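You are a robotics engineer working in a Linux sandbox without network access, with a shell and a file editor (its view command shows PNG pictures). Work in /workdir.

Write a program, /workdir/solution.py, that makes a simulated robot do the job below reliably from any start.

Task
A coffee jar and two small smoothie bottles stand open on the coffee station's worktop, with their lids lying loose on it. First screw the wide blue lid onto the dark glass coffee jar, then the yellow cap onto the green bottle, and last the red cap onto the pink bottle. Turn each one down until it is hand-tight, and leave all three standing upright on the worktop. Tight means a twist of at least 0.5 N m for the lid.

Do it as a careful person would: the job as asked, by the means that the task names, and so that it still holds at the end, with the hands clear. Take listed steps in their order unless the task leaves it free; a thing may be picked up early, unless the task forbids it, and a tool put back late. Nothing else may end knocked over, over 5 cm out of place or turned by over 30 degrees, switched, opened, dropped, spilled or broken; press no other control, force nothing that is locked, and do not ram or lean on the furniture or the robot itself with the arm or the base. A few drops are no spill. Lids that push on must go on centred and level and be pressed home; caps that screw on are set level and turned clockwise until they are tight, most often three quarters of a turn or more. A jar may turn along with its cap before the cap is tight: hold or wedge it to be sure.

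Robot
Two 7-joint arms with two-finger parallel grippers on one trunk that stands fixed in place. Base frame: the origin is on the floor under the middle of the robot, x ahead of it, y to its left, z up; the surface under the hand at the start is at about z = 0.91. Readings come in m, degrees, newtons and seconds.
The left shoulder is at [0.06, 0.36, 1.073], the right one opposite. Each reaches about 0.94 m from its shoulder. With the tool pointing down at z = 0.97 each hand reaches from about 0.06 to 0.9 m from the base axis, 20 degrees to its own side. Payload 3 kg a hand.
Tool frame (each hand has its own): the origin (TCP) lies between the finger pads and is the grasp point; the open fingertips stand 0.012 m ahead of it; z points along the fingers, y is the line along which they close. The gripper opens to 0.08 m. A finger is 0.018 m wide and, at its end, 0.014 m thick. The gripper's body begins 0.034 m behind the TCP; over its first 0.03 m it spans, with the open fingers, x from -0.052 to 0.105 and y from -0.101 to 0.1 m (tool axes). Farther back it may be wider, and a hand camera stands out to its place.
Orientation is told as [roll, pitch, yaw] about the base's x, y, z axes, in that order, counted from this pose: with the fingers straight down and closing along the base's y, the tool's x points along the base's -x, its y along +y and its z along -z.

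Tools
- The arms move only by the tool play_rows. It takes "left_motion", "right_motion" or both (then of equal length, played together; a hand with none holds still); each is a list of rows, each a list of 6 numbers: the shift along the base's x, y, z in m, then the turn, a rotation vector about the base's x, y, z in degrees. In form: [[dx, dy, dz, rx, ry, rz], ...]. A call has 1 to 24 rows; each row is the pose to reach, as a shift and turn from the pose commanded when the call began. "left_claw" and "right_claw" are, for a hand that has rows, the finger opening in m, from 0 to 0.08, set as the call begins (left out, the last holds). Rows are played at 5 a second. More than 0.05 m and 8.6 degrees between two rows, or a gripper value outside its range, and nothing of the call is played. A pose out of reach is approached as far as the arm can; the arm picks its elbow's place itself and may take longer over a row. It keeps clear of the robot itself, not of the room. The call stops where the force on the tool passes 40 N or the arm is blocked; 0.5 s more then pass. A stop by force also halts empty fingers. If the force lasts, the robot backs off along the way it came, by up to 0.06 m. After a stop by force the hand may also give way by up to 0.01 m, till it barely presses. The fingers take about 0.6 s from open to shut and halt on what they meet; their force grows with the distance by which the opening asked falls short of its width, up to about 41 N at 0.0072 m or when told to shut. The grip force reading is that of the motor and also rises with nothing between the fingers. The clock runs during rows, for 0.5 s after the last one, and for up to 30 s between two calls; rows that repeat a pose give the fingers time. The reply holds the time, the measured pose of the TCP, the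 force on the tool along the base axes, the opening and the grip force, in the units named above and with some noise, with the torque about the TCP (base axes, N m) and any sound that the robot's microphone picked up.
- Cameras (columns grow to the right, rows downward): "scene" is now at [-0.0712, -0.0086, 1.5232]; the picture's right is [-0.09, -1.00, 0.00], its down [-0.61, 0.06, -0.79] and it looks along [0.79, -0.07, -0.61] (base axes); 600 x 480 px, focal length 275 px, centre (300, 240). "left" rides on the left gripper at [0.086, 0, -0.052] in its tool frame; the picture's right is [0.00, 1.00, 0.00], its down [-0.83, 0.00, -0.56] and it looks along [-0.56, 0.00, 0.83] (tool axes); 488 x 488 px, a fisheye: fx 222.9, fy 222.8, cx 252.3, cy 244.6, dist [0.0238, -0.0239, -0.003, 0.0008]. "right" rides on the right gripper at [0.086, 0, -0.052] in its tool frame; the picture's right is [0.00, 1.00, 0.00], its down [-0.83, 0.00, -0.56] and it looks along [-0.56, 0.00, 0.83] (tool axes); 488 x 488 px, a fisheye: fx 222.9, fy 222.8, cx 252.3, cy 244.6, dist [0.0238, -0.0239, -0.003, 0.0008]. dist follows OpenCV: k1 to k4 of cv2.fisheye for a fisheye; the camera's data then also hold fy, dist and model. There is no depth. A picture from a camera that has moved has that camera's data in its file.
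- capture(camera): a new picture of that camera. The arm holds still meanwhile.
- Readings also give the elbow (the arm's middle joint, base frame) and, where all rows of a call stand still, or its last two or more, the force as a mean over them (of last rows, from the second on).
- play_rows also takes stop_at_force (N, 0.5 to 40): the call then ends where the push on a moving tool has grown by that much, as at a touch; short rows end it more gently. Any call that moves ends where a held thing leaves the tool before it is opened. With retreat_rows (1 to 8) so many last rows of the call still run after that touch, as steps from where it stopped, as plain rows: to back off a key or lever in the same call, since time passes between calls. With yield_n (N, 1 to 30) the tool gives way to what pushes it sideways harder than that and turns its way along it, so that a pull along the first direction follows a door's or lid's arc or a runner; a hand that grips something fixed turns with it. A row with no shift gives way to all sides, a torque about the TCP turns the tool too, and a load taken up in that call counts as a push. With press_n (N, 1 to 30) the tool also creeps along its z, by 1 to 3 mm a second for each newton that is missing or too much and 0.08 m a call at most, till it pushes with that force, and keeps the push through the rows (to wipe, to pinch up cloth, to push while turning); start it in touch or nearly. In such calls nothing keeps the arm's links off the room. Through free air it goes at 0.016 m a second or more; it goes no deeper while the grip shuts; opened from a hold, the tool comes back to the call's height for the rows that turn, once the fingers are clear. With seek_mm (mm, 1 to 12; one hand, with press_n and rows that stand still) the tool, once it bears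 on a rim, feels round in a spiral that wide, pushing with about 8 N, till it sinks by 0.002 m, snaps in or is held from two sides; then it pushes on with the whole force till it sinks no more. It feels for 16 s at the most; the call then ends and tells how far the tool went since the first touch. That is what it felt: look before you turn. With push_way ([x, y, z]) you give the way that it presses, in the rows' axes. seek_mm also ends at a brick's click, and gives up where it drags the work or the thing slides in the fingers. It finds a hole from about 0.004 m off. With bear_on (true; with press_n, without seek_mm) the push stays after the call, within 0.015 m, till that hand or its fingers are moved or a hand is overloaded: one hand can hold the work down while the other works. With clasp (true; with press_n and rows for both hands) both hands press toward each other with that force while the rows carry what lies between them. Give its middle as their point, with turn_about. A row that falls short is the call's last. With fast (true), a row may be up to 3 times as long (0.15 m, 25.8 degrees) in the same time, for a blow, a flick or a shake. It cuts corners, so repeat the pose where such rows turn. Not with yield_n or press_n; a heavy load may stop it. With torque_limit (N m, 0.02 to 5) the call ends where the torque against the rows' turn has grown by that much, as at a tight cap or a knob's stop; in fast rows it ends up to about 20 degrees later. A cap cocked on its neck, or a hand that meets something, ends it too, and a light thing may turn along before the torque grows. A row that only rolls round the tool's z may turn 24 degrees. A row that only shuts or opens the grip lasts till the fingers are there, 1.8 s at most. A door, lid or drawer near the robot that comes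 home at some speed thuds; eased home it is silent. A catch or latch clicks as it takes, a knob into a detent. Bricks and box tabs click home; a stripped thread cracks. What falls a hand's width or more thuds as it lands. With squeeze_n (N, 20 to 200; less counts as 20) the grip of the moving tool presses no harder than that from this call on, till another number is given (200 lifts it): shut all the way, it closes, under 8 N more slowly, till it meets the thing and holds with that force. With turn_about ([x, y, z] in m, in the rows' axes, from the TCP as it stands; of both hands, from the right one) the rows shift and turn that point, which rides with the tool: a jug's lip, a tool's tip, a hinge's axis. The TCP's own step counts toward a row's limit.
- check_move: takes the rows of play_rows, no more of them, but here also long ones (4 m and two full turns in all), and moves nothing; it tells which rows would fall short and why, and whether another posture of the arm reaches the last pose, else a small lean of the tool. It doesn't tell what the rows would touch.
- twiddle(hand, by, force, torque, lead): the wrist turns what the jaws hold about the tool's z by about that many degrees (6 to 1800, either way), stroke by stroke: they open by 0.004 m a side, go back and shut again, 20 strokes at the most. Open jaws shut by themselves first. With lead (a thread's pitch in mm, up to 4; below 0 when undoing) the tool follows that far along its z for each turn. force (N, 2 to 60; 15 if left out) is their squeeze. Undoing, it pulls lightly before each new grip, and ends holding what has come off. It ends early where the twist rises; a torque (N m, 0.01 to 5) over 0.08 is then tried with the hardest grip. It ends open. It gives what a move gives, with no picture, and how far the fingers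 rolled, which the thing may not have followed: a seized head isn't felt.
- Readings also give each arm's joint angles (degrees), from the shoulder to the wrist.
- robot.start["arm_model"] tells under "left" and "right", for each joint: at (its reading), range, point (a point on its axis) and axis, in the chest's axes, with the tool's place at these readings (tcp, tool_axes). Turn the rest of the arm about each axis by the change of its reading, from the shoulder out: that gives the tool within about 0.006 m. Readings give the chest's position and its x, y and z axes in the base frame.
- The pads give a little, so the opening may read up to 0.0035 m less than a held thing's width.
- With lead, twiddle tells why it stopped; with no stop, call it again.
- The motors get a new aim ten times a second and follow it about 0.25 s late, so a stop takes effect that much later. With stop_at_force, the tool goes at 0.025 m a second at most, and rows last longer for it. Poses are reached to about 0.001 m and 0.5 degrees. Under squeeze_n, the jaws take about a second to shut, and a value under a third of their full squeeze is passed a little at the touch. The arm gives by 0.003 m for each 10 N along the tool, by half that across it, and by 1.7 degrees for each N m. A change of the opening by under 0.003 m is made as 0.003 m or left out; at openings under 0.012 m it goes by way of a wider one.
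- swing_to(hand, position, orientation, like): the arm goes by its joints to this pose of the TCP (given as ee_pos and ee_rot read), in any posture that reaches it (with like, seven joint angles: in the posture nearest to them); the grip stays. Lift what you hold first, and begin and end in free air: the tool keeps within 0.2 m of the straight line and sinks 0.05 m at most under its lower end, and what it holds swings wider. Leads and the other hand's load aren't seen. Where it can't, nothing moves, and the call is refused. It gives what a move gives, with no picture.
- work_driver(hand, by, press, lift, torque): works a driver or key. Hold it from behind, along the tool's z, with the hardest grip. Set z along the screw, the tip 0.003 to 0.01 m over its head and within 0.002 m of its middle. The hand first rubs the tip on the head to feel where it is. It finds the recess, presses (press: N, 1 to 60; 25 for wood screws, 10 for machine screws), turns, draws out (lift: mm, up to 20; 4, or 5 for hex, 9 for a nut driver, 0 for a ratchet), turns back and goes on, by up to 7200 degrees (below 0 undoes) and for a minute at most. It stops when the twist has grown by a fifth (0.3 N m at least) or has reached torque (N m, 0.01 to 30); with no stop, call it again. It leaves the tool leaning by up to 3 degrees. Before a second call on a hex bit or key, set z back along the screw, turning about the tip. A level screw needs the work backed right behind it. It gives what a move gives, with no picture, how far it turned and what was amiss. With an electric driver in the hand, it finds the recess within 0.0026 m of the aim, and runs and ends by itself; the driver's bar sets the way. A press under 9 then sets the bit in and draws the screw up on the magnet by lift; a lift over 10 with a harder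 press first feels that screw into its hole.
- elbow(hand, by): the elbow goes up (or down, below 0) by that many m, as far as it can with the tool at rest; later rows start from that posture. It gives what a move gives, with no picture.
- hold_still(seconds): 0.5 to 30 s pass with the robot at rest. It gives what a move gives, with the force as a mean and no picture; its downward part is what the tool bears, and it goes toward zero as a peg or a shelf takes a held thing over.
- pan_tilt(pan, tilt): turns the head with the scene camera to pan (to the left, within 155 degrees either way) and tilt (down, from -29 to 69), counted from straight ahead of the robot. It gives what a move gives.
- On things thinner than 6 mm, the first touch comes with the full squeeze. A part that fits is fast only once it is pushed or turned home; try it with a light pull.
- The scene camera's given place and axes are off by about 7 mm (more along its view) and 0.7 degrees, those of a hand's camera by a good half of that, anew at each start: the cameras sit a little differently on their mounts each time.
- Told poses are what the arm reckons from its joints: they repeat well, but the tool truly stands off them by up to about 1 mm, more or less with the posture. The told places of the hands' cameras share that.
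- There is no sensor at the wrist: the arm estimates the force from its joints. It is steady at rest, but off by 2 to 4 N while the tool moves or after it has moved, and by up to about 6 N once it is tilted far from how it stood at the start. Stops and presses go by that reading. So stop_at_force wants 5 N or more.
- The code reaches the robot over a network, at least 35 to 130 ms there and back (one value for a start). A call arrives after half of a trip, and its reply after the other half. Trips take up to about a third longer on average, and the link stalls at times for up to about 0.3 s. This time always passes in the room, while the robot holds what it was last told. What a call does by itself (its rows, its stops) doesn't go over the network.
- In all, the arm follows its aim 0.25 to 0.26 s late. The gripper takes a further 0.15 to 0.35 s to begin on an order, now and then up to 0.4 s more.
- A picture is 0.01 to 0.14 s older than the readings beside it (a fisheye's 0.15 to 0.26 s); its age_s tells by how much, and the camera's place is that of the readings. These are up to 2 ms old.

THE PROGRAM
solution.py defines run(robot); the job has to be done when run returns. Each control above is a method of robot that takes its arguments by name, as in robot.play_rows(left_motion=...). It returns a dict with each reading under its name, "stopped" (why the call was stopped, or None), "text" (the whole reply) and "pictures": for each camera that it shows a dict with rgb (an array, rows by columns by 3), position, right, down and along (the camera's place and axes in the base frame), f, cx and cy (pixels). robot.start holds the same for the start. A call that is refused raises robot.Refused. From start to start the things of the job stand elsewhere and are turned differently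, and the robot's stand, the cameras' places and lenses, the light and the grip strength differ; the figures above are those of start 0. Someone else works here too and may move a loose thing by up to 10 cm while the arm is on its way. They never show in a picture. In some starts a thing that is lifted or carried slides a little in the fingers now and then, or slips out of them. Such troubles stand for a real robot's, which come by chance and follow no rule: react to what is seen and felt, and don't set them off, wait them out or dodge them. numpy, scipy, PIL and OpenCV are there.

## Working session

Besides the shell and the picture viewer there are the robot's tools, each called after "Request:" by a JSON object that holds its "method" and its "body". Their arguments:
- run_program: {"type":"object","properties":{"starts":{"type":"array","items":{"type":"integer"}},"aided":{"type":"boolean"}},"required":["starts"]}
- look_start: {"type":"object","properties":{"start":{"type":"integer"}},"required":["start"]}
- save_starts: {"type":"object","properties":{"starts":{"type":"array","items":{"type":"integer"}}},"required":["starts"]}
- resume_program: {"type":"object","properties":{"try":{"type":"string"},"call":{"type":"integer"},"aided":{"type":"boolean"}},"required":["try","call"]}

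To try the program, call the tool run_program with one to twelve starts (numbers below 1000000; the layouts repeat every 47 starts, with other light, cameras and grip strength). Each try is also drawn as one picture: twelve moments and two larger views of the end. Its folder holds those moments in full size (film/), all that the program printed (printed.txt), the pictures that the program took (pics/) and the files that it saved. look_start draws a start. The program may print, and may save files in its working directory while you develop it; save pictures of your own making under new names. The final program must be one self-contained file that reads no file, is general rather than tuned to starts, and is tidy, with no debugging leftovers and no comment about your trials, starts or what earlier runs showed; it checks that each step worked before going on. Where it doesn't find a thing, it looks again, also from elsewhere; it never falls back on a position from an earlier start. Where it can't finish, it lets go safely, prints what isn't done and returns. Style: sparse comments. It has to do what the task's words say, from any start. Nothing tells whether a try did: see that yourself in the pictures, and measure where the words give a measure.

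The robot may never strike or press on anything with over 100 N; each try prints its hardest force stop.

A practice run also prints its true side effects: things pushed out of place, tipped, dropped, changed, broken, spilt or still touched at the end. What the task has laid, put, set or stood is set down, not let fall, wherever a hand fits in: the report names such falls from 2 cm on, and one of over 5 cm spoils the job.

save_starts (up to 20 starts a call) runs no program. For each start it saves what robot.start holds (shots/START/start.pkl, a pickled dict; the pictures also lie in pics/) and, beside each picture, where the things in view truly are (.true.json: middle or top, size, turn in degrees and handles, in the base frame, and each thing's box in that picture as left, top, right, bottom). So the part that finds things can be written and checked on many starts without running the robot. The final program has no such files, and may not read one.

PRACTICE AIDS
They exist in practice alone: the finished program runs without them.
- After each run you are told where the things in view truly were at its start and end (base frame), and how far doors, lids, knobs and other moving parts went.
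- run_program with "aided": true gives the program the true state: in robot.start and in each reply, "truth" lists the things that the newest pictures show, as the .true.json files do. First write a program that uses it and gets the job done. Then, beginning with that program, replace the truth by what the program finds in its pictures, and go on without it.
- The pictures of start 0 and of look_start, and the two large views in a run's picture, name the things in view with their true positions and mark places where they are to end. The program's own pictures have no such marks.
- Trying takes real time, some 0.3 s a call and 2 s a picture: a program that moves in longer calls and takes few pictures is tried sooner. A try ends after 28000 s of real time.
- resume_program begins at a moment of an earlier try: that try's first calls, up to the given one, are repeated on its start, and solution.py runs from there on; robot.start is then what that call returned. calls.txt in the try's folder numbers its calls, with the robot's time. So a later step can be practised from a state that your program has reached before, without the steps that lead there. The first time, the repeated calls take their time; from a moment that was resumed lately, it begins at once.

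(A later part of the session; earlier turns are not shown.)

Request:
{"method": "run_program", "body": {"starts": [3,9,19,26,15,18,20,21,1,5,17,23], "aided": true}}

```text
start 3: the program ran to its end; ended at 1386 s after 828 calls; force stops 0; side effects: coffee jar/cap was dropped, not set down; picture: runs/051_start3/film.png
truly, at the start (base frame, m): coffee jar middle [0.735, -0.15, 0.991], turned 80.0 degrees; smoothie bottle middle [0.662, -0.002, 0.984], turned -34.0 degrees; smoothie bottle middle [0.721, 0.133, 0.984], turned 80.0 degrees; pod coffee brewer lid middle [0.866, 0.245, 1.156], turned to -0.0 degrees (shut 0.0, open 100.0); lid middle [0.59, -0.22, 0.923], turned 90.0 degrees; slice of bread middle [0.626, 0.31, 0.923]; lid middle [0.58, 0.1, 0.917], turned 90.0 degrees; side plate middle [0.625, 0.31, 0.92], turned 90.0 degrees; kettle lid middle [0.937, -0.115, 1.125], turned to -0.0 degrees (shut 0.0, open 82.0); coffee pod middle [0.64, 0.43, 0.928], turned -90.0 degrees; kettle switch middle [0.839, -0.167, 0.948], turned to 0.0 degrees (shut 0.0, open 14.0); sugar bowl lid middle [0.785, 0.025, 0.986], turned 90.0 degrees; lid middle [0.58, -0.09, 0.917], turned 90.0 degrees; pod coffee brewer brew button middle [0.966, 0.205, 1.147], slid to -0.0 (shut 0.0, open 0.003); pod coffee brewer power button middle [0.966, 0.285, 1.147], slid to -0.0 (shut 0.0, open 0.003); coffee pod middle [0.62, 0.49, 0.928], turned -90.0 degrees
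truly, at the end (base frame, m): coffee jar middle [0.57, -0.016, 0.991], turned 80.0 degrees; smoothie bottle middle [0.693, -0.048, 0.984], turned -35.0 degrees; smoothie bottle middle [0.746, 0.219, 0.984], turned 80.0 degrees; coffee pod middle [0.62, 0.49, 0.928], turned -90.0 degrees; coffee pod middle [0.64, 0.43, 0.928], turned -90.0 degrees; slice of bread middle [0.626, 0.31, 0.923]; side plate middle [0.625, 0.31, 0.92], turned 90.0 degrees; lid middle [0.603, -0.195, 0.923], turned -92.0 degrees
truly, parts that move: pod coffee brewer lid turns from 0 (shut) to 100 (open) degrees: -0 at the start, -0 to -0 on the way, -0 at the end; kettle lid turns from 0 (shut) to 82 (open) degrees: -0 at the start, -0 to -0 on the way, -0 at the end; kettle switch turns from 0 (shut) to 14 (open) degrees: 0 at the start, 0 to 0 on the way, 0 at the end; pod coffee brewer brew button slides from 0 (shut) to 3 (open) mm: -0 at the start, -0 to -0 on the way, -0 at the end; pod coffee brewer power button slides from 0 (shut) to 3 (open) mm: -0 at the start, -0 to -0 on the way, -0 at the end; toaster browning dial turns from 0 (shut) to 250 (open) degrees: 100 at the start, 100 to 100 on the way, 100 at the end; toaster lever slides from 0 (shut) to 76 (open) mm: -0 at the start, -0 to -0 on the way, -0 at the end; toaster cancel button slides from 0 (shut) to 2 (open) mm: -0 at the start, -0 to -0 on the way, -0 at the end

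start 9: the program ran to its end; ended at 1382 s after 814 calls; force stops 0; side effects: coffee jar/cap was dropped, not set down; picture: runs/051_start9/film.png
truly, at the start (base frame, m): coffee jar middle [0.793, -0.112, 0.991], turned 91.0 degrees; smoothie bottle middle [0.664, 0.034, 0.984], turned -14.0 degrees; smoothie bottle middle [0.749, 0.178, 0.984], turned -15.0 degrees; pod coffee brewer lid middle [0.866, 0.245, 1.156], turned to -0.0 degrees (shut 0.0, open 100.0); slice of bread middle [0.625, 0.311, 0.923]; side plate middle [0.625, 0.31, 0.92], turned 90.0 degrees; coffee pod middle [0.64, 0.43, 0.928], turned -90.0 degrees; pod coffee brewer power button middle [0.966, 0.285, 1.147], slid to -0.0 (shut 0.0, open 0.003); pod coffee brewer brew button middle [0.966, 0.205, 1.147], slid to -0.0 (shut 0.0, open 0.003); lid middle [0.58, 0.1, 0.917], turned 90.0 degrees; lid middle [0.59, -0.22, 0.923], turned 90.0 degrees; toaster browning dial middle [0.807, 0.42, 0.948], turned to 100.0 degrees (shut 0.0, open 250.0); coffee pod middle [0.62, 0.49, 0.928], turned -90.0 degrees; sugar bowl lid middle [0.785, 0.025, 0.986], turned 90.0 degrees; pod coffee brewer middle [0.928, 0.188, 1.027], turned -90.0 degrees; toaster lever middle [0.917, 0.45, 1.036], slid to -0.0 (shut 0.0, open 0.076)
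truly, at the end (base frame, m): coffee jar middle [0.575, -0.015, 0.991], turned 90.0 degrees; smoothie bottle middle [0.664, 0.034, 0.984], turned -14.0 degrees; smoothie bottle middle [0.749, 0.178, 0.984], turned -15.0 degrees; coffee pod middle [0.62, 0.49, 0.928], turned -90.0 degrees; coffee pod middle [0.64, 0.43, 0.928], turned -90.0 degrees; slice of bread middle [0.625, 0.311, 0.923]; side plate middle [0.625, 0.31, 0.92], turned 90.0 degrees; lid middle [0.605, -0.196, 0.923], turned -14.0 degrees
truly, parts that move: pod coffee brewer lid turns from 0 (shut) to 100 (open) degrees: -0 at the start, -0 to -0 on the way, -0 at the end; pod coffee brewer power button slides from 0 (shut) to 3 (open) mm: -0 at the start, -0 to -0 on the way, -0 at the end; pod coffee brewer brew button slides from 0 (shut) to 3 (open) mm: -0 at the start, -0 to -0 on the way, -0 at the end; toaster browning dial turns from 0 (shut) to 250 (open) degrees: 100 at the start, 100 to 100 on the way, 100 at the end; toaster lever slides from 0 (shut) to 76 (open) mm: -0 at the start, -0 to -0 on the way, -0 at the end; toaster cancel button slides from 0 (shut) to 2 (open) mm: -0 at the start, -0 to -0 on the way, -0 at the end; kettle lid turns from 0 (shut) to 82 (open) degrees: -0 at the start, -0 to -0 on the way, -0 at the end; kettle switch turns from 0 (shut) to 14 (open) degrees: 0 at the start, 0 to 0 on the way, 0 at the end

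start 19: the program ran to its end; ended at 697 s after 424 calls; force stops 0; side effects: coffee jar was pushed out of place; picture: runs/051_start19/film.png
truly, at the start (base frame, m): coffee jar middle [0.796, -0.243, 0.991], turned 6.0 degrees; smoothie bottle middle [0.656, -0.037, 0.984], turned -90.0 degrees; smoothie bottle middle [0.755, 0.129, 0.984], turned -70.0 degrees; slice of bread middle [0.676, 0.261, 0.923]; side plate middle [0.675, 0.26, 0.92], turned 90.0 degrees; pod coffee brewer lid middle [0.916, 0.195, 1.156], turned to -0.0 degrees (shut 0.0, open 100.0); coffee pod middle [0.69, 0.38, 0.928], turned -90.0 degrees; lid middle [0.63, 0.05, 0.917], turned 90.0 degrees; coffee pod middle [0.67, 0.44, 0.928], turned -90.0 degrees; lid middle [0.64, -0.27, 0.923], turned 90.0 degrees; toaster browning dial middle [0.857, 0.37, 0.948], turned to 100.0 degrees (shut 0.0, open 250.0); lid middle [0.63, -0.14, 0.917], turned 90.0 degrees; pod coffee brewer power button middle [1.016, 0.235, 1.147], slid to -0.0 (shut 0.0, open 0.003); sugar bowl lid middle [0.835, -0.025, 0.986], turned 90.0 degrees
truly, at the end (base frame, m): coffee jar middle [0.614, 0.169, 0.991], turned 7.0 degrees; smoothie bottle middle [0.748, -0.112, 0.984], turned -89.0 degrees; smoothie bottle middle [0.757, 0.152, 0.984], turned -70.0 degrees; coffee pod middle [0.67, 0.44, 0.928], turned -90.0 degrees; coffee pod middle [0.69, 0.38, 0.928], turned -90.0 degrees; slice of bread middle [0.68, 0.268, 0.923]; side plate middle [0.68, 0.268, 0.92], turned 88.0 degrees
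truly, parts that move: pod coffee brewer lid turns from 0 (shut) to 100 (open) degrees: -0 at the start, -0 to -0 on the way, -0 at the end; toaster browning dial turns from 0 (shut) to 250 (open) degrees: 100 at the start, 100 to 100 on the way, 100 at the end; pod coffee brewer power button slides from 0 (shut) to 3 (open) mm: -0 at the start, -0 to -0 on the way, -0 at the end; toaster lever slides from 0 (shut) to 76 (open) mm: -0 at the start, -0 to -0 on the way, -0 at the end; toaster cancel button slides from 0 (shut) to 2 (open) mm: -0 at the start, -0 to -0 on the way, -0 at the end; kettle lid turns from 0 (shut) to 82 (open) degrees: -0 at the start, -0 to -0 on the way, -0 at the end; kettle switch turns from 0 (shut) to 14 (open) degrees: 0 at the start, 0 to 0 on the way, 0 at the end; pod coffee brewer brew button slides from 0 (shut) to 3 (open) mm: -0 at the start, -0 to -0 on the way, -0 at the end

start 26: the program ran to its end; ended at 507 s after 303 calls; force stops 0; side effects: none; picture: runs/051_start26/film.png
truly, at the start (base frame, m): coffee jar middle [0.818, -0.161, 0.991], turned -52.0 degrees; smoothie bottle middle [0.761, 0.01, 0.984], turned -25.0 degrees; smoothie bottle middle [0.791, 0.168, 0.984], turned 62.0 degrees; lid middle [0.68, 0.1, 0.917], turned 90.0 degrees; lid middle [0.69, -0.22, 0.923], turned 90.0 degrees; slice of bread middle [0.725, 0.311, 0.923]; side plate middle [0.725, 0.31, 0.92], turned 90.0 degrees; lid middle [0.68, -0.09, 0.917], turned 90.0 degrees
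truly, at the end (base frame, m): coffee jar middle [0.678, -0.012, 0.991], turned -52.0 degrees; smoothie bottle middle [0.773, 0.053, 0.984], turned -25.0 degrees; smoothie bottle middle [0.791, 0.168, 0.984], turned 62.0 degrees; coffee pod middle [0.72, 0.49, 0.928], turned -90.0 degrees; coffee pod middle [0.74, 0.43, 0.928], turned -90.0 degrees; slice of bread middle [0.725, 0.311, 0.923]
truly, parts that move: pod coffee brewer lid turns from 0 (shut) to 100 (open) degrees: -0 at the start, -0 to -0 on the way, -0 at the end; toaster browning dial turns from 0 (shut) to 250 (open) degrees: 100 at the start, 100 to 100 on the way, 100 at the end; toaster lever slides from 0 (shut) to 76 (open) mm: -0 at the start, -0 to -0 on the way, -0 at the end; toaster cancel button slides from 0 (shut) to 2 (open) mm: -0 at the start, -0 to -0 on the way, -0 at the end; pod coffee brewer power button slides from 0 (shut) to 3 (open) mm: -0 at the start, -0 to -0 on the way, -0 at the end; pod coffee brewer brew button slides from 0 (shut) to 3 (open) mm: -0 at the start, -0 to -0 on the way, -0 at the end; kettle lid turns from 0 (shut) to 82 (open) degrees: -0 at the start, -0 to -0 on the way, -0 at the end; kettle switch turns from 0 (shut) to 14 (open) degrees: 0 at the start, 0 to 0 on the way, 0 at the end

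start 15: the program ran to its end; ended at 486 s after 271 calls; force stops 0; side effects: none; picture: runs/051_start15/film.png
truly, at the start (base frame, m): coffee jar middle [0.826, -0.211, 0.991], turned -34.0 degrees; smoothie bottle middle [0.602, -0.075, 0.984], turned 78.0 degrees; smoothie bottle middle [0.774, 0.074, 0.984], turned -79.0 degrees; slice of bread middle [0.676, 0.261, 0.923]; side plate middle [0.675, 0.26, 0.92], turned 90.0 degrees; lid middle [0.63, 0.05, 0.917], turned 90.0 degrees; lid middle [0.64, -0.27, 0.923], turned 90.0 degrees; pod coffee brewer lid middle [0.916, 0.195, 1.156], turned to -0.0 degrees (shut 0.0, open 100.0); coffee pod middle [0.69, 0.38, 0.928], turned -90.0 degrees; lid middle [0.63, -0.14, 0.917], turned 90.0 degrees; coffee pod middle [0.67, 0.44, 0.928], turned -90.0 degrees
truly, at the end (base frame, m): coffee jar middle [0.826, -0.211, 0.991], turned -34.0 degrees; smoothie bottle middle [0.624, -0.032, 0.984], turned 78.0 degrees; smoothie bottle middle [0.774, 0.074, 0.984], turned -79.0 degrees; coffee pod middle [0.67, 0.44, 0.928], turned -90.0 degrees; coffee pod middle [0.69, 0.38, 0.928], turned -90.0 degrees; lid middle [0.64, -0.27, 0.923], turned 90.0 degrees; slice of bread middle [0.676, 0.261, 0.923]; side plate middle [0.675, 0.26, 0.92], turned 90.0 degrees
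truly, parts that move: pod coffee brewer lid turns from 0 (shut) to 100 (open) degrees: -0 at the start, -0 to -0 on the way, -0 at the end; toaster browning dial turns from 0 (shut) to 250 (open) degrees: 100 at the start, 100 to 100 on the way, 100 at the end; toaster lever slides from 0 (shut) to 76 (open) mm: -0 at the start, -0 to -0 on the way, -0 at the end; toaster cancel button slides from 0 (shut) to 2 (open) mm: -0 at the start, -0 to -0 on the way, -0 at the end; pod coffee brewer power button slides from 0 (shut) to 3 (open) mm: -0 at the start, -0 to -0 on the way, -0 at the end; pod coffee brewer brew button slides from 0 (shut) to 3 (open) mm: -0 at the start, -0 to -0 on the way, -0 at the end; kettle lid turns from 0 (shut) to 82 (open) degrees: -0 at the start, -0 to -0 on the way, -0 at the end; kettle switch turns from 0 (shut) to 14 (open) degrees: 0 at the start, 0 to 0 on the way, 0 at the end

start 18: the program ran to its end; ended at 632 s after 370 calls; force stops 0; side effects: none; picture: runs/051_start18/film.png
truly, at the start (base frame, m): coffee jar middle [0.853, -0.214, 0.991], turned 135.0 degrees; smoothie bottle middle [0.686, -0.004, 0.984], turned -178.0 degrees; smoothie bottle middle [0.755, 0.116, 0.984], turned -88.0 degrees; lid middle [0.69, -0.22, 0.923], turned 90.0 degrees; lid middle [0.68, 0.1, 0.917], turned 90.0 degrees; lid middle [0.68, -0.09, 0.917], turned 90.0 degrees; slice of bread middle [0.725, 0.311, 0.923]; side plate middle [0.725, 0.31, 0.92], turned 90.0 degrees; coffee pod middle [0.74, 0.43, 0.928], turned -90.0 degrees; coffee pod middle [0.72, 0.49, 0.928], turned -90.0 degrees; pod coffee brewer lid middle [0.966, 0.245, 1.156], turned to -0.0 degrees (shut 0.0, open 100.0)
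truly, at the end (base frame, m): coffee jar middle [0.834, -0.067, 0.991], turned 135.0 degrees; smoothie bottle middle [0.679, -0.039, 0.984], turned -179.0 degrees; smoothie bottle middle [0.755, 0.116, 0.984], turned -88.0 degrees; coffee pod middle [0.72, 0.49, 0.928], turned -90.0 degrees; coffee pod middle [0.74, 0.43, 0.928], turned -90.0 degrees; slice of bread middle [0.725, 0.311, 0.923]
truly, parts that move: pod coffee brewer lid turns from 0 (shut) to 100 (open) degrees: -0 at the start, -0 to -0 on the way, -0 at the end; toaster browning dial turns from 0 (shut) to 250 (open) degrees: 100 at the start, 100 to 100 on the way, 100 at the end; toaster lever slides from 0 (shut) to 76 (open) mm: -0 at the start, -0 to -0 on the way, -0 at the end; toaster cancel button slides from 0 (shut) to 2 (open) mm: -0 at the start, -0 to -0 on the way, -0 at the end; pod coffee brewer power button slides from 0 (shut) to 3 (open) mm: -0 at the start, -0 to -0 on the way, -0 at the end; pod coffee brewer brew button slides from 0 (shut) to 3 (open) mm: -0 at the start, -0 to -0 on the way, -0 at the end; kettle lid turns from 0 (shut) to 82 (open) degrees: -0 at the start, -0 to -0 on the way, -0 at the end; kettle switch turns from 0 (shut) to 14 (open) degrees: 0 at the start, 0 to 0 on the way, 0 at the end

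start 20: the program ran to its end; ended at 452 s after 265 calls; force stops 0; side effects: none; picture: runs/051_start20/film.png
truly, at the start (base frame, m): coffee jar middle [0.86, -0.185, 0.991], turned 122.0 degrees; smoothie bottle middle [0.719, 0.017, 0.984], turned -138.0 degrees; smoothie bottle middle [0.842, 0.175, 0.984], turned -51.0 degrees; lid middle [0.69, -0.22, 0.923], turned 90.0 degrees; lid middle [0.68, -0.09, 0.917], turned 90.0 degrees; lid middle [0.68, 0.1, 0.917], turned 90.0 degrees; slice of bread middle [0.725, 0.311, 0.923]; side plate middle [0.725, 0.31, 0.92], turned 90.0 degrees
truly, at the end (base frame, m): coffee jar middle [0.86, -0.185, 0.991], turned 122.0 degrees; smoothie bottle middle [0.68, 0.018, 0.984], turned -137.0 degrees; smoothie bottle middle [0.842, 0.175, 0.984], turned -51.0 degrees; coffee pod middle [0.72, 0.49, 0.928], turned -90.0 degrees; coffee pod middle [0.74, 0.43, 0.928], turned -90.0 degrees; slice of bread middle [0.725, 0.311, 0.923]
truly, parts that move: pod coffee brewer lid turns from 0 (shut) to 100 (open) degrees: -0 at the start, -0 to -0 on the way, -0 at the end; toaster browning dial turns from 0 (shut) to 250 (open) degrees: 100 at the start, 100 to 100 on the way, 100 at the end; toaster lever slides from 0 (shut) to 76 (open) mm: -0 at the start, -0 to -0 on the way, -0 at the end; toaster cancel button slides from 0 (shut) to 2 (open) mm: -0 at the start, -0 to -0 on the way, -0 at the end; pod coffee brewer power button slides from 0 (shut) to 3 (open) mm: -0 at the start, -0 to -0 on the way, -0 at the end; pod coffee brewer brew button slides from 0 (shut) to 3 (open) mm: -0 at the start, -0 to -0 on the way, -0 at the end; kettle lid turns from 0 (shut) to 82 (open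) degrees: -0 at the start, -0 to -0 on the way, -0 at the end; kettle switch turns from 0 (shut) to 14 (open) degrees: 0 at the start, 0 to 0 on the way, 0 at the end

start 21: the program ran to its end; ended at 697 s after 425 calls; force stops 0; side effects: smoothie bottle/cap was dropped, not set down; picture: runs/051_start21/film.png
truly, at the start (base frame, m): coffee jar middle [0.767, -0.175, 0.991], turned -83.0 degrees; smoothie bottle middle [0.602, 0.0, 0.984], turned -84.0 degrees; smoothie bottle middle [0.736, 0.115, 0.984], turned -143.0 degrees; lid middle [0.64, -0.22, 0.923], turned 90.0 degrees; pod coffee brewer lid middle [0.916, 0.245, 1.156], turned to -0.0 degrees (shut 0.0, open 100.0); lid middle [0.63, -0.09, 0.917], turned 90.0 degrees; slice of bread middle [0.676, 0.31, 0.923]; side plate middle [0.675, 0.31, 0.92], turned 90.0 degrees; kettle switch middle [0.889, -0.167, 0.948], turned to 0.0 degrees (shut 0.0, open 14.0); lid middle [0.63, 0.1, 0.917], turned 90.0 degrees; kettle lid middle [0.987, -0.115, 1.125], turned to -0.0 degrees (shut 0.0, open 82.0); coffee pod middle [0.69, 0.43, 0.928], turned -90.0 degrees; sugar bowl lid middle [0.835, 0.025, 0.986], turned 90.0 degrees; kettle middle [0.986, -0.143, 1.024], turned -90.0 degrees; pod coffee brewer brew button middle [1.016, 0.205, 1.147], slid to -0.0 (shut 0.0, open 0.003); pod coffee brewer power button middle [1.016, 0.285, 1.147], slid to -0.0 (shut 0.0, open 0.003)
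truly, at the end (base frame, m): coffee jar middle [0.767, -0.175, 0.991], turned -83.0 degrees; smoothie bottle middle [0.627, -0.037, 0.984], turned -84.0 degrees; smoothie bottle middle [0.794, 0.219, 0.984], turned -143.0 degrees; coffee pod middle [0.67, 0.49, 0.928], turned -90.0 degrees; coffee pod middle [0.69, 0.43, 0.928], turned -90.0 degrees; slice of bread middle [0.676, 0.31, 0.923]; side plate middle [0.675, 0.31, 0.92], turned 90.0 degrees; lid middle [0.64, -0.22, 0.923], turned 90.0 degrees
truly, parts that move: pod coffee brewer lid turns from 0 (shut) to 100 (open) degrees: -0 at the start, -0 to 5.5 on the way, 5.5 at the end; kettle switch turns from 0 (shut) to 14 (open) degrees: 0 at the start, 0 to 0 on the way, 0 at the end; kettle lid turns from 0 (shut) to 82 (open) degrees: -0 at the start, -0 to -0 on the way, -0 at the end; pod coffee brewer brew button slides from 0 (shut) to 3 (open) mm: -0 at the start, -0 to -0 on the way, -0 at the end; pod coffee brewer power button slides from 0 (shut) to 3 (open) mm: -0 at the start, -0 to -0 on the way, -0 at the end; toaster browning dial turns from 0 (shut) to 250 (open) degrees: 100 at the start, 100 to 100 on the way, 100 at the end; toaster lever slides from 0 (shut) to 76 (open) mm: -0 at the start, -0 to -0 on the way, -0 at the end; toaster cancel button slides from 0 (shut) to 2 (open) mm: -0 at the start, -0 to -0 on the way, -0 at the end

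start 1: the program ran to its end; ended at 485 s after 288 calls; force stops 0; side effects: none; picture: runs/051_start1/film.png
truly, at the start (base frame, m): coffee jar middle [0.833, -0.283, 0.991], turned 28.0 degrees; smoothie bottle middle [0.719, -0.06, 0.984], turned -137.0 degrees; smoothie bottle middle [0.787, 0.03, 0.984], turned 14.0 degrees; lid middle [0.69, -0.27, 0.923], turned 90.0 degrees; lid middle [0.68, -0.14, 0.917], turned 90.0 degrees; lid middle [0.68, 0.05, 0.917], turned 90.0 degrees
truly, at the end (base frame, m): coffee jar middle [0.833, -0.283, 0.991], turned 28.0 degrees; smoothie bottle middle [0.788, -0.175, 0.984], turned -135.0 degrees; smoothie bottle middle [0.675, -0.077, 0.984], turned 14.0 degrees; coffee pod middle [0.72, 0.44, 0.928], turned -90.0 degrees; lid middle [0.69, -0.27, 0.923], turned 90.0 degrees; coffee pod middle [0.74, 0.38, 0.928], turned -90.0 degrees
truly, parts that move: pod coffee brewer lid turns from 0 (shut) to 100 (open) degrees: -0 at the start, -0 to -0 on the way, -0 at the end; toaster browning dial turns from 0 (shut) to 250 (open) degrees: 100 at the start, 100 to 100 on the way, 100 at the end; toaster lever slides from 0 (shut) to 76 (open) mm: -0 at the start, -0 to -0 on the way, -0 at the end; toaster cancel button slides from 0 (shut) to 2 (open) mm: -0 at the start, -0 to -0 on the way, -0 at the end; pod coffee brewer power button slides from 0 (shut) to 3 (open) mm: -0 at the start, -0 to -0 on the way, -0 at the end; pod coffee brewer brew button slides from 0 (shut) to 3 (open) mm: -0 at the start, -0 to -0 on the way, -0 at the end; kettle lid turns from 0 (shut) to 82 (open) degrees: -0 at the start, -0 to -0 on the way, -0 at the end; kettle switch turns from 0 (shut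) to 14 (open) degrees: 0 at the start, 0 to 0 on the way, 0 at the end

start 5: the program ran to its end; ended at 456 s after 298 calls; force stops 0; side effects: smoothie bottle/cap on the floor; picture: runs/051_start5/film.png
truly, at the start (base frame, m): coffee jar middle [0.686, -0.226, 0.991], turned 86.0 degrees; smoothie bottle middle [0.616, -0.037, 0.984], turned 125.0 degrees; smoothie bottle middle [0.698, 0.113, 0.984], turned 87.0 degrees; lid middle [0.59, -0.27, 0.923], turned 90.0 degrees; lid middle [0.58, -0.14, 0.917], turned 90.0 degrees; lid middle [0.58, 0.05, 0.917], turned 90.0 degrees; pod coffee brewer lid middle [0.866, 0.195, 1.156], turned to -0.0 degrees (shut 0.0, open 100.0); slice of bread middle [0.626, 0.261, 0.923]; side plate middle [0.625, 0.26, 0.92], turned 90.0 degrees
truly, at the end (base frame, m): coffee jar middle [0.686, -0.226, 0.991], turned 86.0 degrees; smoothie bottle middle [0.684, -0.074, 0.984], turned 126.0 degrees; smoothie bottle middle [0.571, 0.164, 0.984], turned 87.0 degrees; coffee pod middle [0.62, 0.44, 0.928], turned -90.0 degrees; coffee pod middle [0.64, 0.38, 0.928], turned -90.0 degrees; lid middle [0.593, -0.305, 0.923], turned 110.0 degrees; slice of bread middle [0.626, 0.261, 0.923]; side plate middle [0.625, 0.26, 0.92], turned 90.0 degrees
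truly, parts that move: pod coffee brewer lid turns from 0 (shut) to 100 (open) degrees: -0 at the start, -0 to -0 on the way, -0 at the end; toaster browning dial turns from 0 (shut) to 250 (open) degrees: 100 at the start, 100 to 100 on the way, 100 at the end; toaster lever slides from 0 (shut) to 76 (open) mm: -0 at the start, -0 to -0 on the way, -0 at the end; pod coffee brewer power button slides from 0 (shut) to 3 (open) mm: -0 at the start, -0 to -0 on the way, -0 at the end; pod coffee brewer brew button slides from 0 (shut) to 3 (open) mm: -0 at the start, -0 to -0 on the way, -0 at the end; toaster cancel button slides from 0 (shut) to 2 (open) mm: -0 at the start, -0 to -0 on the way, -0 at the end; kettle lid turns from 0 (shut) to 82 (open) degrees: -0 at the start, -0 to -0 on the way, -0 at the end; kettle switch turns from 0 (shut) to 14 (open) degrees: 0 at the start, 0 to 0 on the way, 0 at the end

start 17: the program ran to its end; ended at 630 s after 363 calls; force stops 0; side effects: smoothie bottle was pushed out of place; picture: runs/051_start17/film.png
truly, at the start (base frame, m): coffee jar middle [0.727, -0.177, 0.991], turned -94.0 degrees; smoothie bottle middle [0.735, -0.071, 0.984], turned 170.0 degrees; smoothie bottle middle [0.804, 0.304, 0.984], turned -73.0 degrees; slice of bread middle [0.676, 0.261, 0.923]; pod coffee brewer lid middle [0.916, 0.195, 1.156], turned to -0.0 degrees (shut 0.0, open 100.0); side plate middle [0.675, 0.26, 0.92], turned 90.0 degrees; lid middle [0.64, -0.27, 0.923], turned 90.0 degrees; coffee pod middle [0.69, 0.38, 0.928], turned -90.0 degrees; coffee pod middle [0.67, 0.44, 0.928], turned -90.0 degrees; lid middle [0.63, -0.14, 0.917], turned 90.0 degrees; lid middle [0.63, 0.05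, 0.917], turned 90.0 degrees; toaster browning dial middle [0.857, 0.37, 0.948], turned to 100.0 degrees (shut 0.0, open 250.0); kettle lid middle [0.987, -0.165, 1.125], turned to -0.0 degrees (shut 0.0, open 82.0)
truly, at the end (base frame, m): coffee jar middle [0.727, -0.177, 0.991], turned -94.0 degrees; smoothie bottle middle [0.735, -0.071, 0.984], turned 170.0 degrees; smoothie bottle middle [0.628, -0.075, 0.984], turned -72.0 degrees; coffee pod middle [0.67, 0.44, 0.928], turned -90.0 degrees; coffee pod middle [0.69, 0.38, 0.928], turned -90.0 degrees; lid middle [0.64, -0.27, 0.923], turned 90.0 degrees; slice of bread middle [0.676, 0.261, 0.923]; side plate middle [0.675, 0.26, 0.92], turned 90.0 degrees
truly, parts that move: pod coffee brewer lid turns from 0 (shut) to 100 (open) degrees: -0 at the start, -0 to -0 on the way, -0 at the end; toaster browning dial turns from 0 (shut) to 250 (open) degrees: 100 at the start, 100 to 100 on the way, 100 at the end; kettle lid turns from 0 (shut) to 82 (open) degrees: -0 at the start, -0 to -0 on the way, -0 at the end; toaster lever slides from 0 (shut) to 76 (open) mm: -0 at the start, -0 to -0 on the way, -0 at the end; pod coffee brewer power button slides from 0 (shut) to 3 (open) mm: -0 at the start, -0 to -0 on the way, -0 at the end; pod coffee brewer brew button slides from 0 (shut) to 3 (open) mm: -0 at the start, -0 to -0 on the way, -0 at the end; toaster cancel button slides from 0 (shut) to 2 (open) mm: -0 at the start, -0 to -0 on the way, -0 at the end; kettle switch turns from 0 (shut) to 14 (open) degrees: 0 at the start, 0 to 0 on the way, 0 at the end

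start 23: the program ran to its end; ended at 973 s after 595 calls; force stops 0; side effects: smoothie bottle was pushed out of place; smoothie bottle/cap was dropped, not set down; picture: runs/051_start23/film.png
truly, at the start (base frame, m): coffee jar middle [0.695, -0.188, 0.991], turned -159.0 degrees; smoothie bottle middle [0.59, -0.048, 0.984], turned -129.0 degrees; smoothie bottle middle [0.749, 0.239, 0.984], turned 84.0 degrees; lid middle [0.58, 0.05, 0.917], turned 90.0 degrees; pod coffee brewer lid middle [0.866, 0.195, 1.156], turned to -0.0 degrees (shut 0.0, open 100.0); slice of bread middle [0.626, 0.26, 0.923]; side plate middle [0.625, 0.26, 0.92], turned 90.0 degrees; lid middle [0.59, -0.27, 0.923], turned 90.0 degrees; sugar bowl lid middle [0.785, -0.025, 0.986], turned 90.0 degrees; lid middle [0.58, -0.14, 0.917], turned 90.0 degrees; coffee pod middle [0.64, 0.38, 0.928], turned -90.0 degrees; sugar bowl middle [0.785, -0.025, 0.942], turned 90.0 degrees; pod coffee brewer brew button middle [0.966, 0.155, 1.147], slid to -0.0 (shut 0.0, open 0.003); coffee pod middle [0.62, 0.44, 0.928], turned -90.0 degrees; pod coffee brewer power button middle [0.966, 0.235, 1.147], slid to -0.0 (shut 0.0, open 0.003); toaster browning dial middle [0.808, 0.37, 0.948], turned to 100.0 degrees (shut 0.0, open 250.0)
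truly, at the end (base frame, m): coffee jar middle [0.695, -0.188, 0.991], turned -159.0 degrees; smoothie bottle middle [0.734, 0.169, 0.984], turned -129.0 degrees; smoothie bottle middle [0.567, -0.079, 0.984], turned 75.0 degrees; coffee pod middle [0.62, 0.44, 0.928], turned -90.0 degrees; coffee pod middle [0.64, 0.38, 0.928], turned -90.0 degrees; lid middle [0.59, -0.27, 0.923], turned 90.0 degrees; slice of bread middle [0.626, 0.26, 0.923]; side plate middle [0.625, 0.26, 0.92], turned 90.0 degrees
truly, parts that move: pod coffee brewer lid turns from 0 (shut) to 100 (open) degrees: -0 at the start, -0 to -0 on the way, -0 at the end; pod coffee brewer brew button slides from 0 (shut) to 3 (open) mm: -0 at the start, -0 to -0 on the way, -0 at the end; pod coffee brewer power button slides from 0 (shut) to 3 (open) mm: -0 at the start, -0 to -0 on the way, -0 at the end; toaster browning dial turns from 0 (shut) to 250 (open) degrees: 100 at the start, 100 to 100 on the way, 100 at the end; toaster lever slides from 0 (shut) to 76 (open) mm: -0 at the start, -0 to -0 on the way, -0 at the end; toaster cancel button slides from 0 (shut) to 2 (open) mm: -0 at the start, -0 to -0 on the way, -0 at the end; kettle lid turns from 0 (shut) to 82 (open) degrees: -0 at the start, -0 to -0 on the way, -0 at the end; kettle switch turns from 0 (shut) to 14 (open) degrees: 0 at the start, 0 to 0 on the way, 0 at the end
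```

```bash
cd /workdir; for s in 3 9 19 26 15 18 20 21 1 5 17 23; do echo "== $s"; grep -E "^(SEAT|DROP|  Again|CRASH)|axis" runs/051_start$s/log.txt | grep -v "test drop" | sed 's/     eyes//; s/  Again: the//' | cut -c1-150 | uniq -c | sed 's/^ *1 //' | tr '\n' ';'; echo; done
```

```text
== 3
SEAT 191 [0];DROP [643 -240] [([640.0, -226.0, 923.0], 0), ([580.0, -90.0, 917.0], 0), ([580.0, 100.0, 917.0], 0)]; 29 blu [639.6 -225.1] axis 2916 [0.27 0.57] 0.96 [-0.7 -0.71] ;SEAT 311 [1];DROP [594 -219] []; 47 blu [728.8 -195.4] axis 3161 [0.46 0.05] 0.94 [-0.96 0.26] ; blue lid lay upside down;SEAT 585 [0];DROP [634 138] []; 81 blu [579.3 207] axis 2971 [1.34 0.25] 0.95 [-0.62 -0.78] ; blue lid lay upside down;SEAT 858 [0];DROP [604 -233] []; 115 blu [742.3 -100.8] axis 3191 [1.53 0.02] 0.96 [-0.94 0.35] ; blue lid lay upside down;SEAT 1136 [0];DROP [616 170] [([640.0, 157.0, 923.0], 180), ([580.0, 100.0, 917.0], 0), ([580.0, -90.0, 917.0], 0)]; 149 blu [640 157.1] axis 2941 [1.14 0.2] 0.95 [-1 -0.04] ; blue lid lay upside down;
== 9
SEAT 162 [1];DROP [638 -211] [([676.0, -160.0, 923.0], 0), ([580.0, -90.0, 917.0], 0), ([580.0, 100.0, 917.0], 0)]; 28 blu [675.6 -159.6] axis 2709 [0.32 0.6] 0.97 [-0.99 0.13] ;SEAT 280 [1];DROP [633 -229] [([729.0, -131.0, 923.0], 180), ([580.0, -90.0, 917.0], 0), ([580.0, 100.0, 917.0], 0)]; 46 blu [729.9 -130.6] axis 2982 [0.51 0.5] 0.92 [-0.99 -0.13] ; coffee jar is not where it was; 59 blu [729.5 -130.5] axis 2792 [2.16 0.67] 0.84 [-0.98 -0.21] ; blue lid lay upside down;SEAT 660 [1];DROP [650 -104] [([673.0, -131.0, 923.0], 0), ([580.0, -90.0, 917.0], 0), ([580.0, 100.0, 917.0], 0)]; coffee jar is not in sight; 103 blu [673.1 -129.9] axis 2836 [0.61 0.79] 0.94 [-1 0.03] ;SEAT 832 [0]; right hand was stopped: stopped in row 11 (right hand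): the held thing left the tool; the commanded pose is now the measured one;SEAT 964 [0];DROP [615 -191] [([640.0, -191.0, 923.0], 0), ([580.0, -90.0, 917.0], 0), ([580.0, 100.0, 917.0], 0)]; coffee jar is not in sight; 148 blu [639 -190.3] axis 2689 [-0.31 0.17] 0.84 [-1 0.09] ;SEAT 1127 [0]; right hand was stopped: stopped in row 11 (right hand): the held thing left the tool; the commanded pose is now the measured one; blue lid lay upside down;
== 19
SEAT 186 [0];DROP [661 65] [([630.0, 50.0, 917.0], 0), ([713.0, 64.0, 923.0], 180), ([630.0, -140.0, 917.0], 0)]; 28 blu [712.7 62.5] axis 2971 [2.76 0.83] 0.92 [-0.97 -0.25] ; blue lid lay upside down;      4  yellow cap is not in sight;
== 26
SEAT 183 [0];DROP [720 -250] [([680.0, -90.0, 917.0], 0), ([852.0, -114.0, 923.0], 180), ([680.0, 100.0, 917.0], 0)];      5  right hand was stopped: the arm fell short;
== 15
SEAT 144 [1];DROP [681 -188] [([640.0, -270.0, 923.0], 0), ([775.0, -91.0, 917.0], 0), ([630.0, 50.0, 917.0], 0)];      5  right hand was stopped: the arm fell short;
== 18
SEAT 137 [1];DROP [706 -252] [([687.0, -219.0, 923.0], 0), ([802.0, -264.0, 917.0], 180), ([680.0, 100.0, 917.0], 0)]; 28 yel [804.1 -264] axis 1081 [1.37 -0.25] 0.77 [-0.8 0.6] ; yellow cap lay upside down;      4  red cap is not in sight;
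== 20
SEAT 132 [0];DROP [720 -136] [([690.0, -220.0, 923.0], 0), ([837.0, -118.0, 917.0], 180), ([680.0, 100.0, 917.0], 0)];      5  right hand was stopped: the arm fell short;
== 21
SEAT 136 [0];DROP [647 170] [([688.0, 163.0, 917.0], 0), ([630.0, 100.0, 917.0], 0)]; 28 yel [688 162.9] axis 1213 [1.6 0.51] 0.95 [-1 -0] ;SEAT 365 [0];DROP [701 170] [([630.0, 100.0, 917.0], 0), ([818.0, 124.0, 917.0], 180)];      5  left hand was stopped: the arm fell short;
== 1
 right hand was stopped: stopped in row 6 (right hand): the held thing left the tool; the commanded pose is now the measured one;      4  left hand was stopped: the arm fell short;
== 5
SEAT 193 [0];DROP [637 170] [([593.0, -305.0, 923.0], 0), ([580.0, -140.0, 917.0], 0)];      5  red cap is not in sight;
== 17
 fingers did not get down round the pink bottle;SEAT 269 [0];DROP [657 13] [([763.0, 6.0, 917.0], 180), ([630.0, -140.0, 917.0], 0), ([640.0, -270.0, 923.0], 0)];      5  left hand was stopped: the arm fell short;
== 23
SEAT 242 [0];DROP [605 102] [([680.0, 13.0, 917.0], 180), ([580.0, -140.0, 917.0], 0), ([590.0, -270.0, 923.0], 0)]; 31 red [681.5 12.6] axis 938 [2.43 1.85] 0.72 [-0.89 -0.45] ; red cap lay upside down;SEAT 628 [1];DROP [610 56] [([702.0, -4.0, 917.0], 180), ([580.0, -140.0, 917.0], 0), ([590.0, -270.0, 923.0], 0)];      5  right hand was stopped: the arm fell short;
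```

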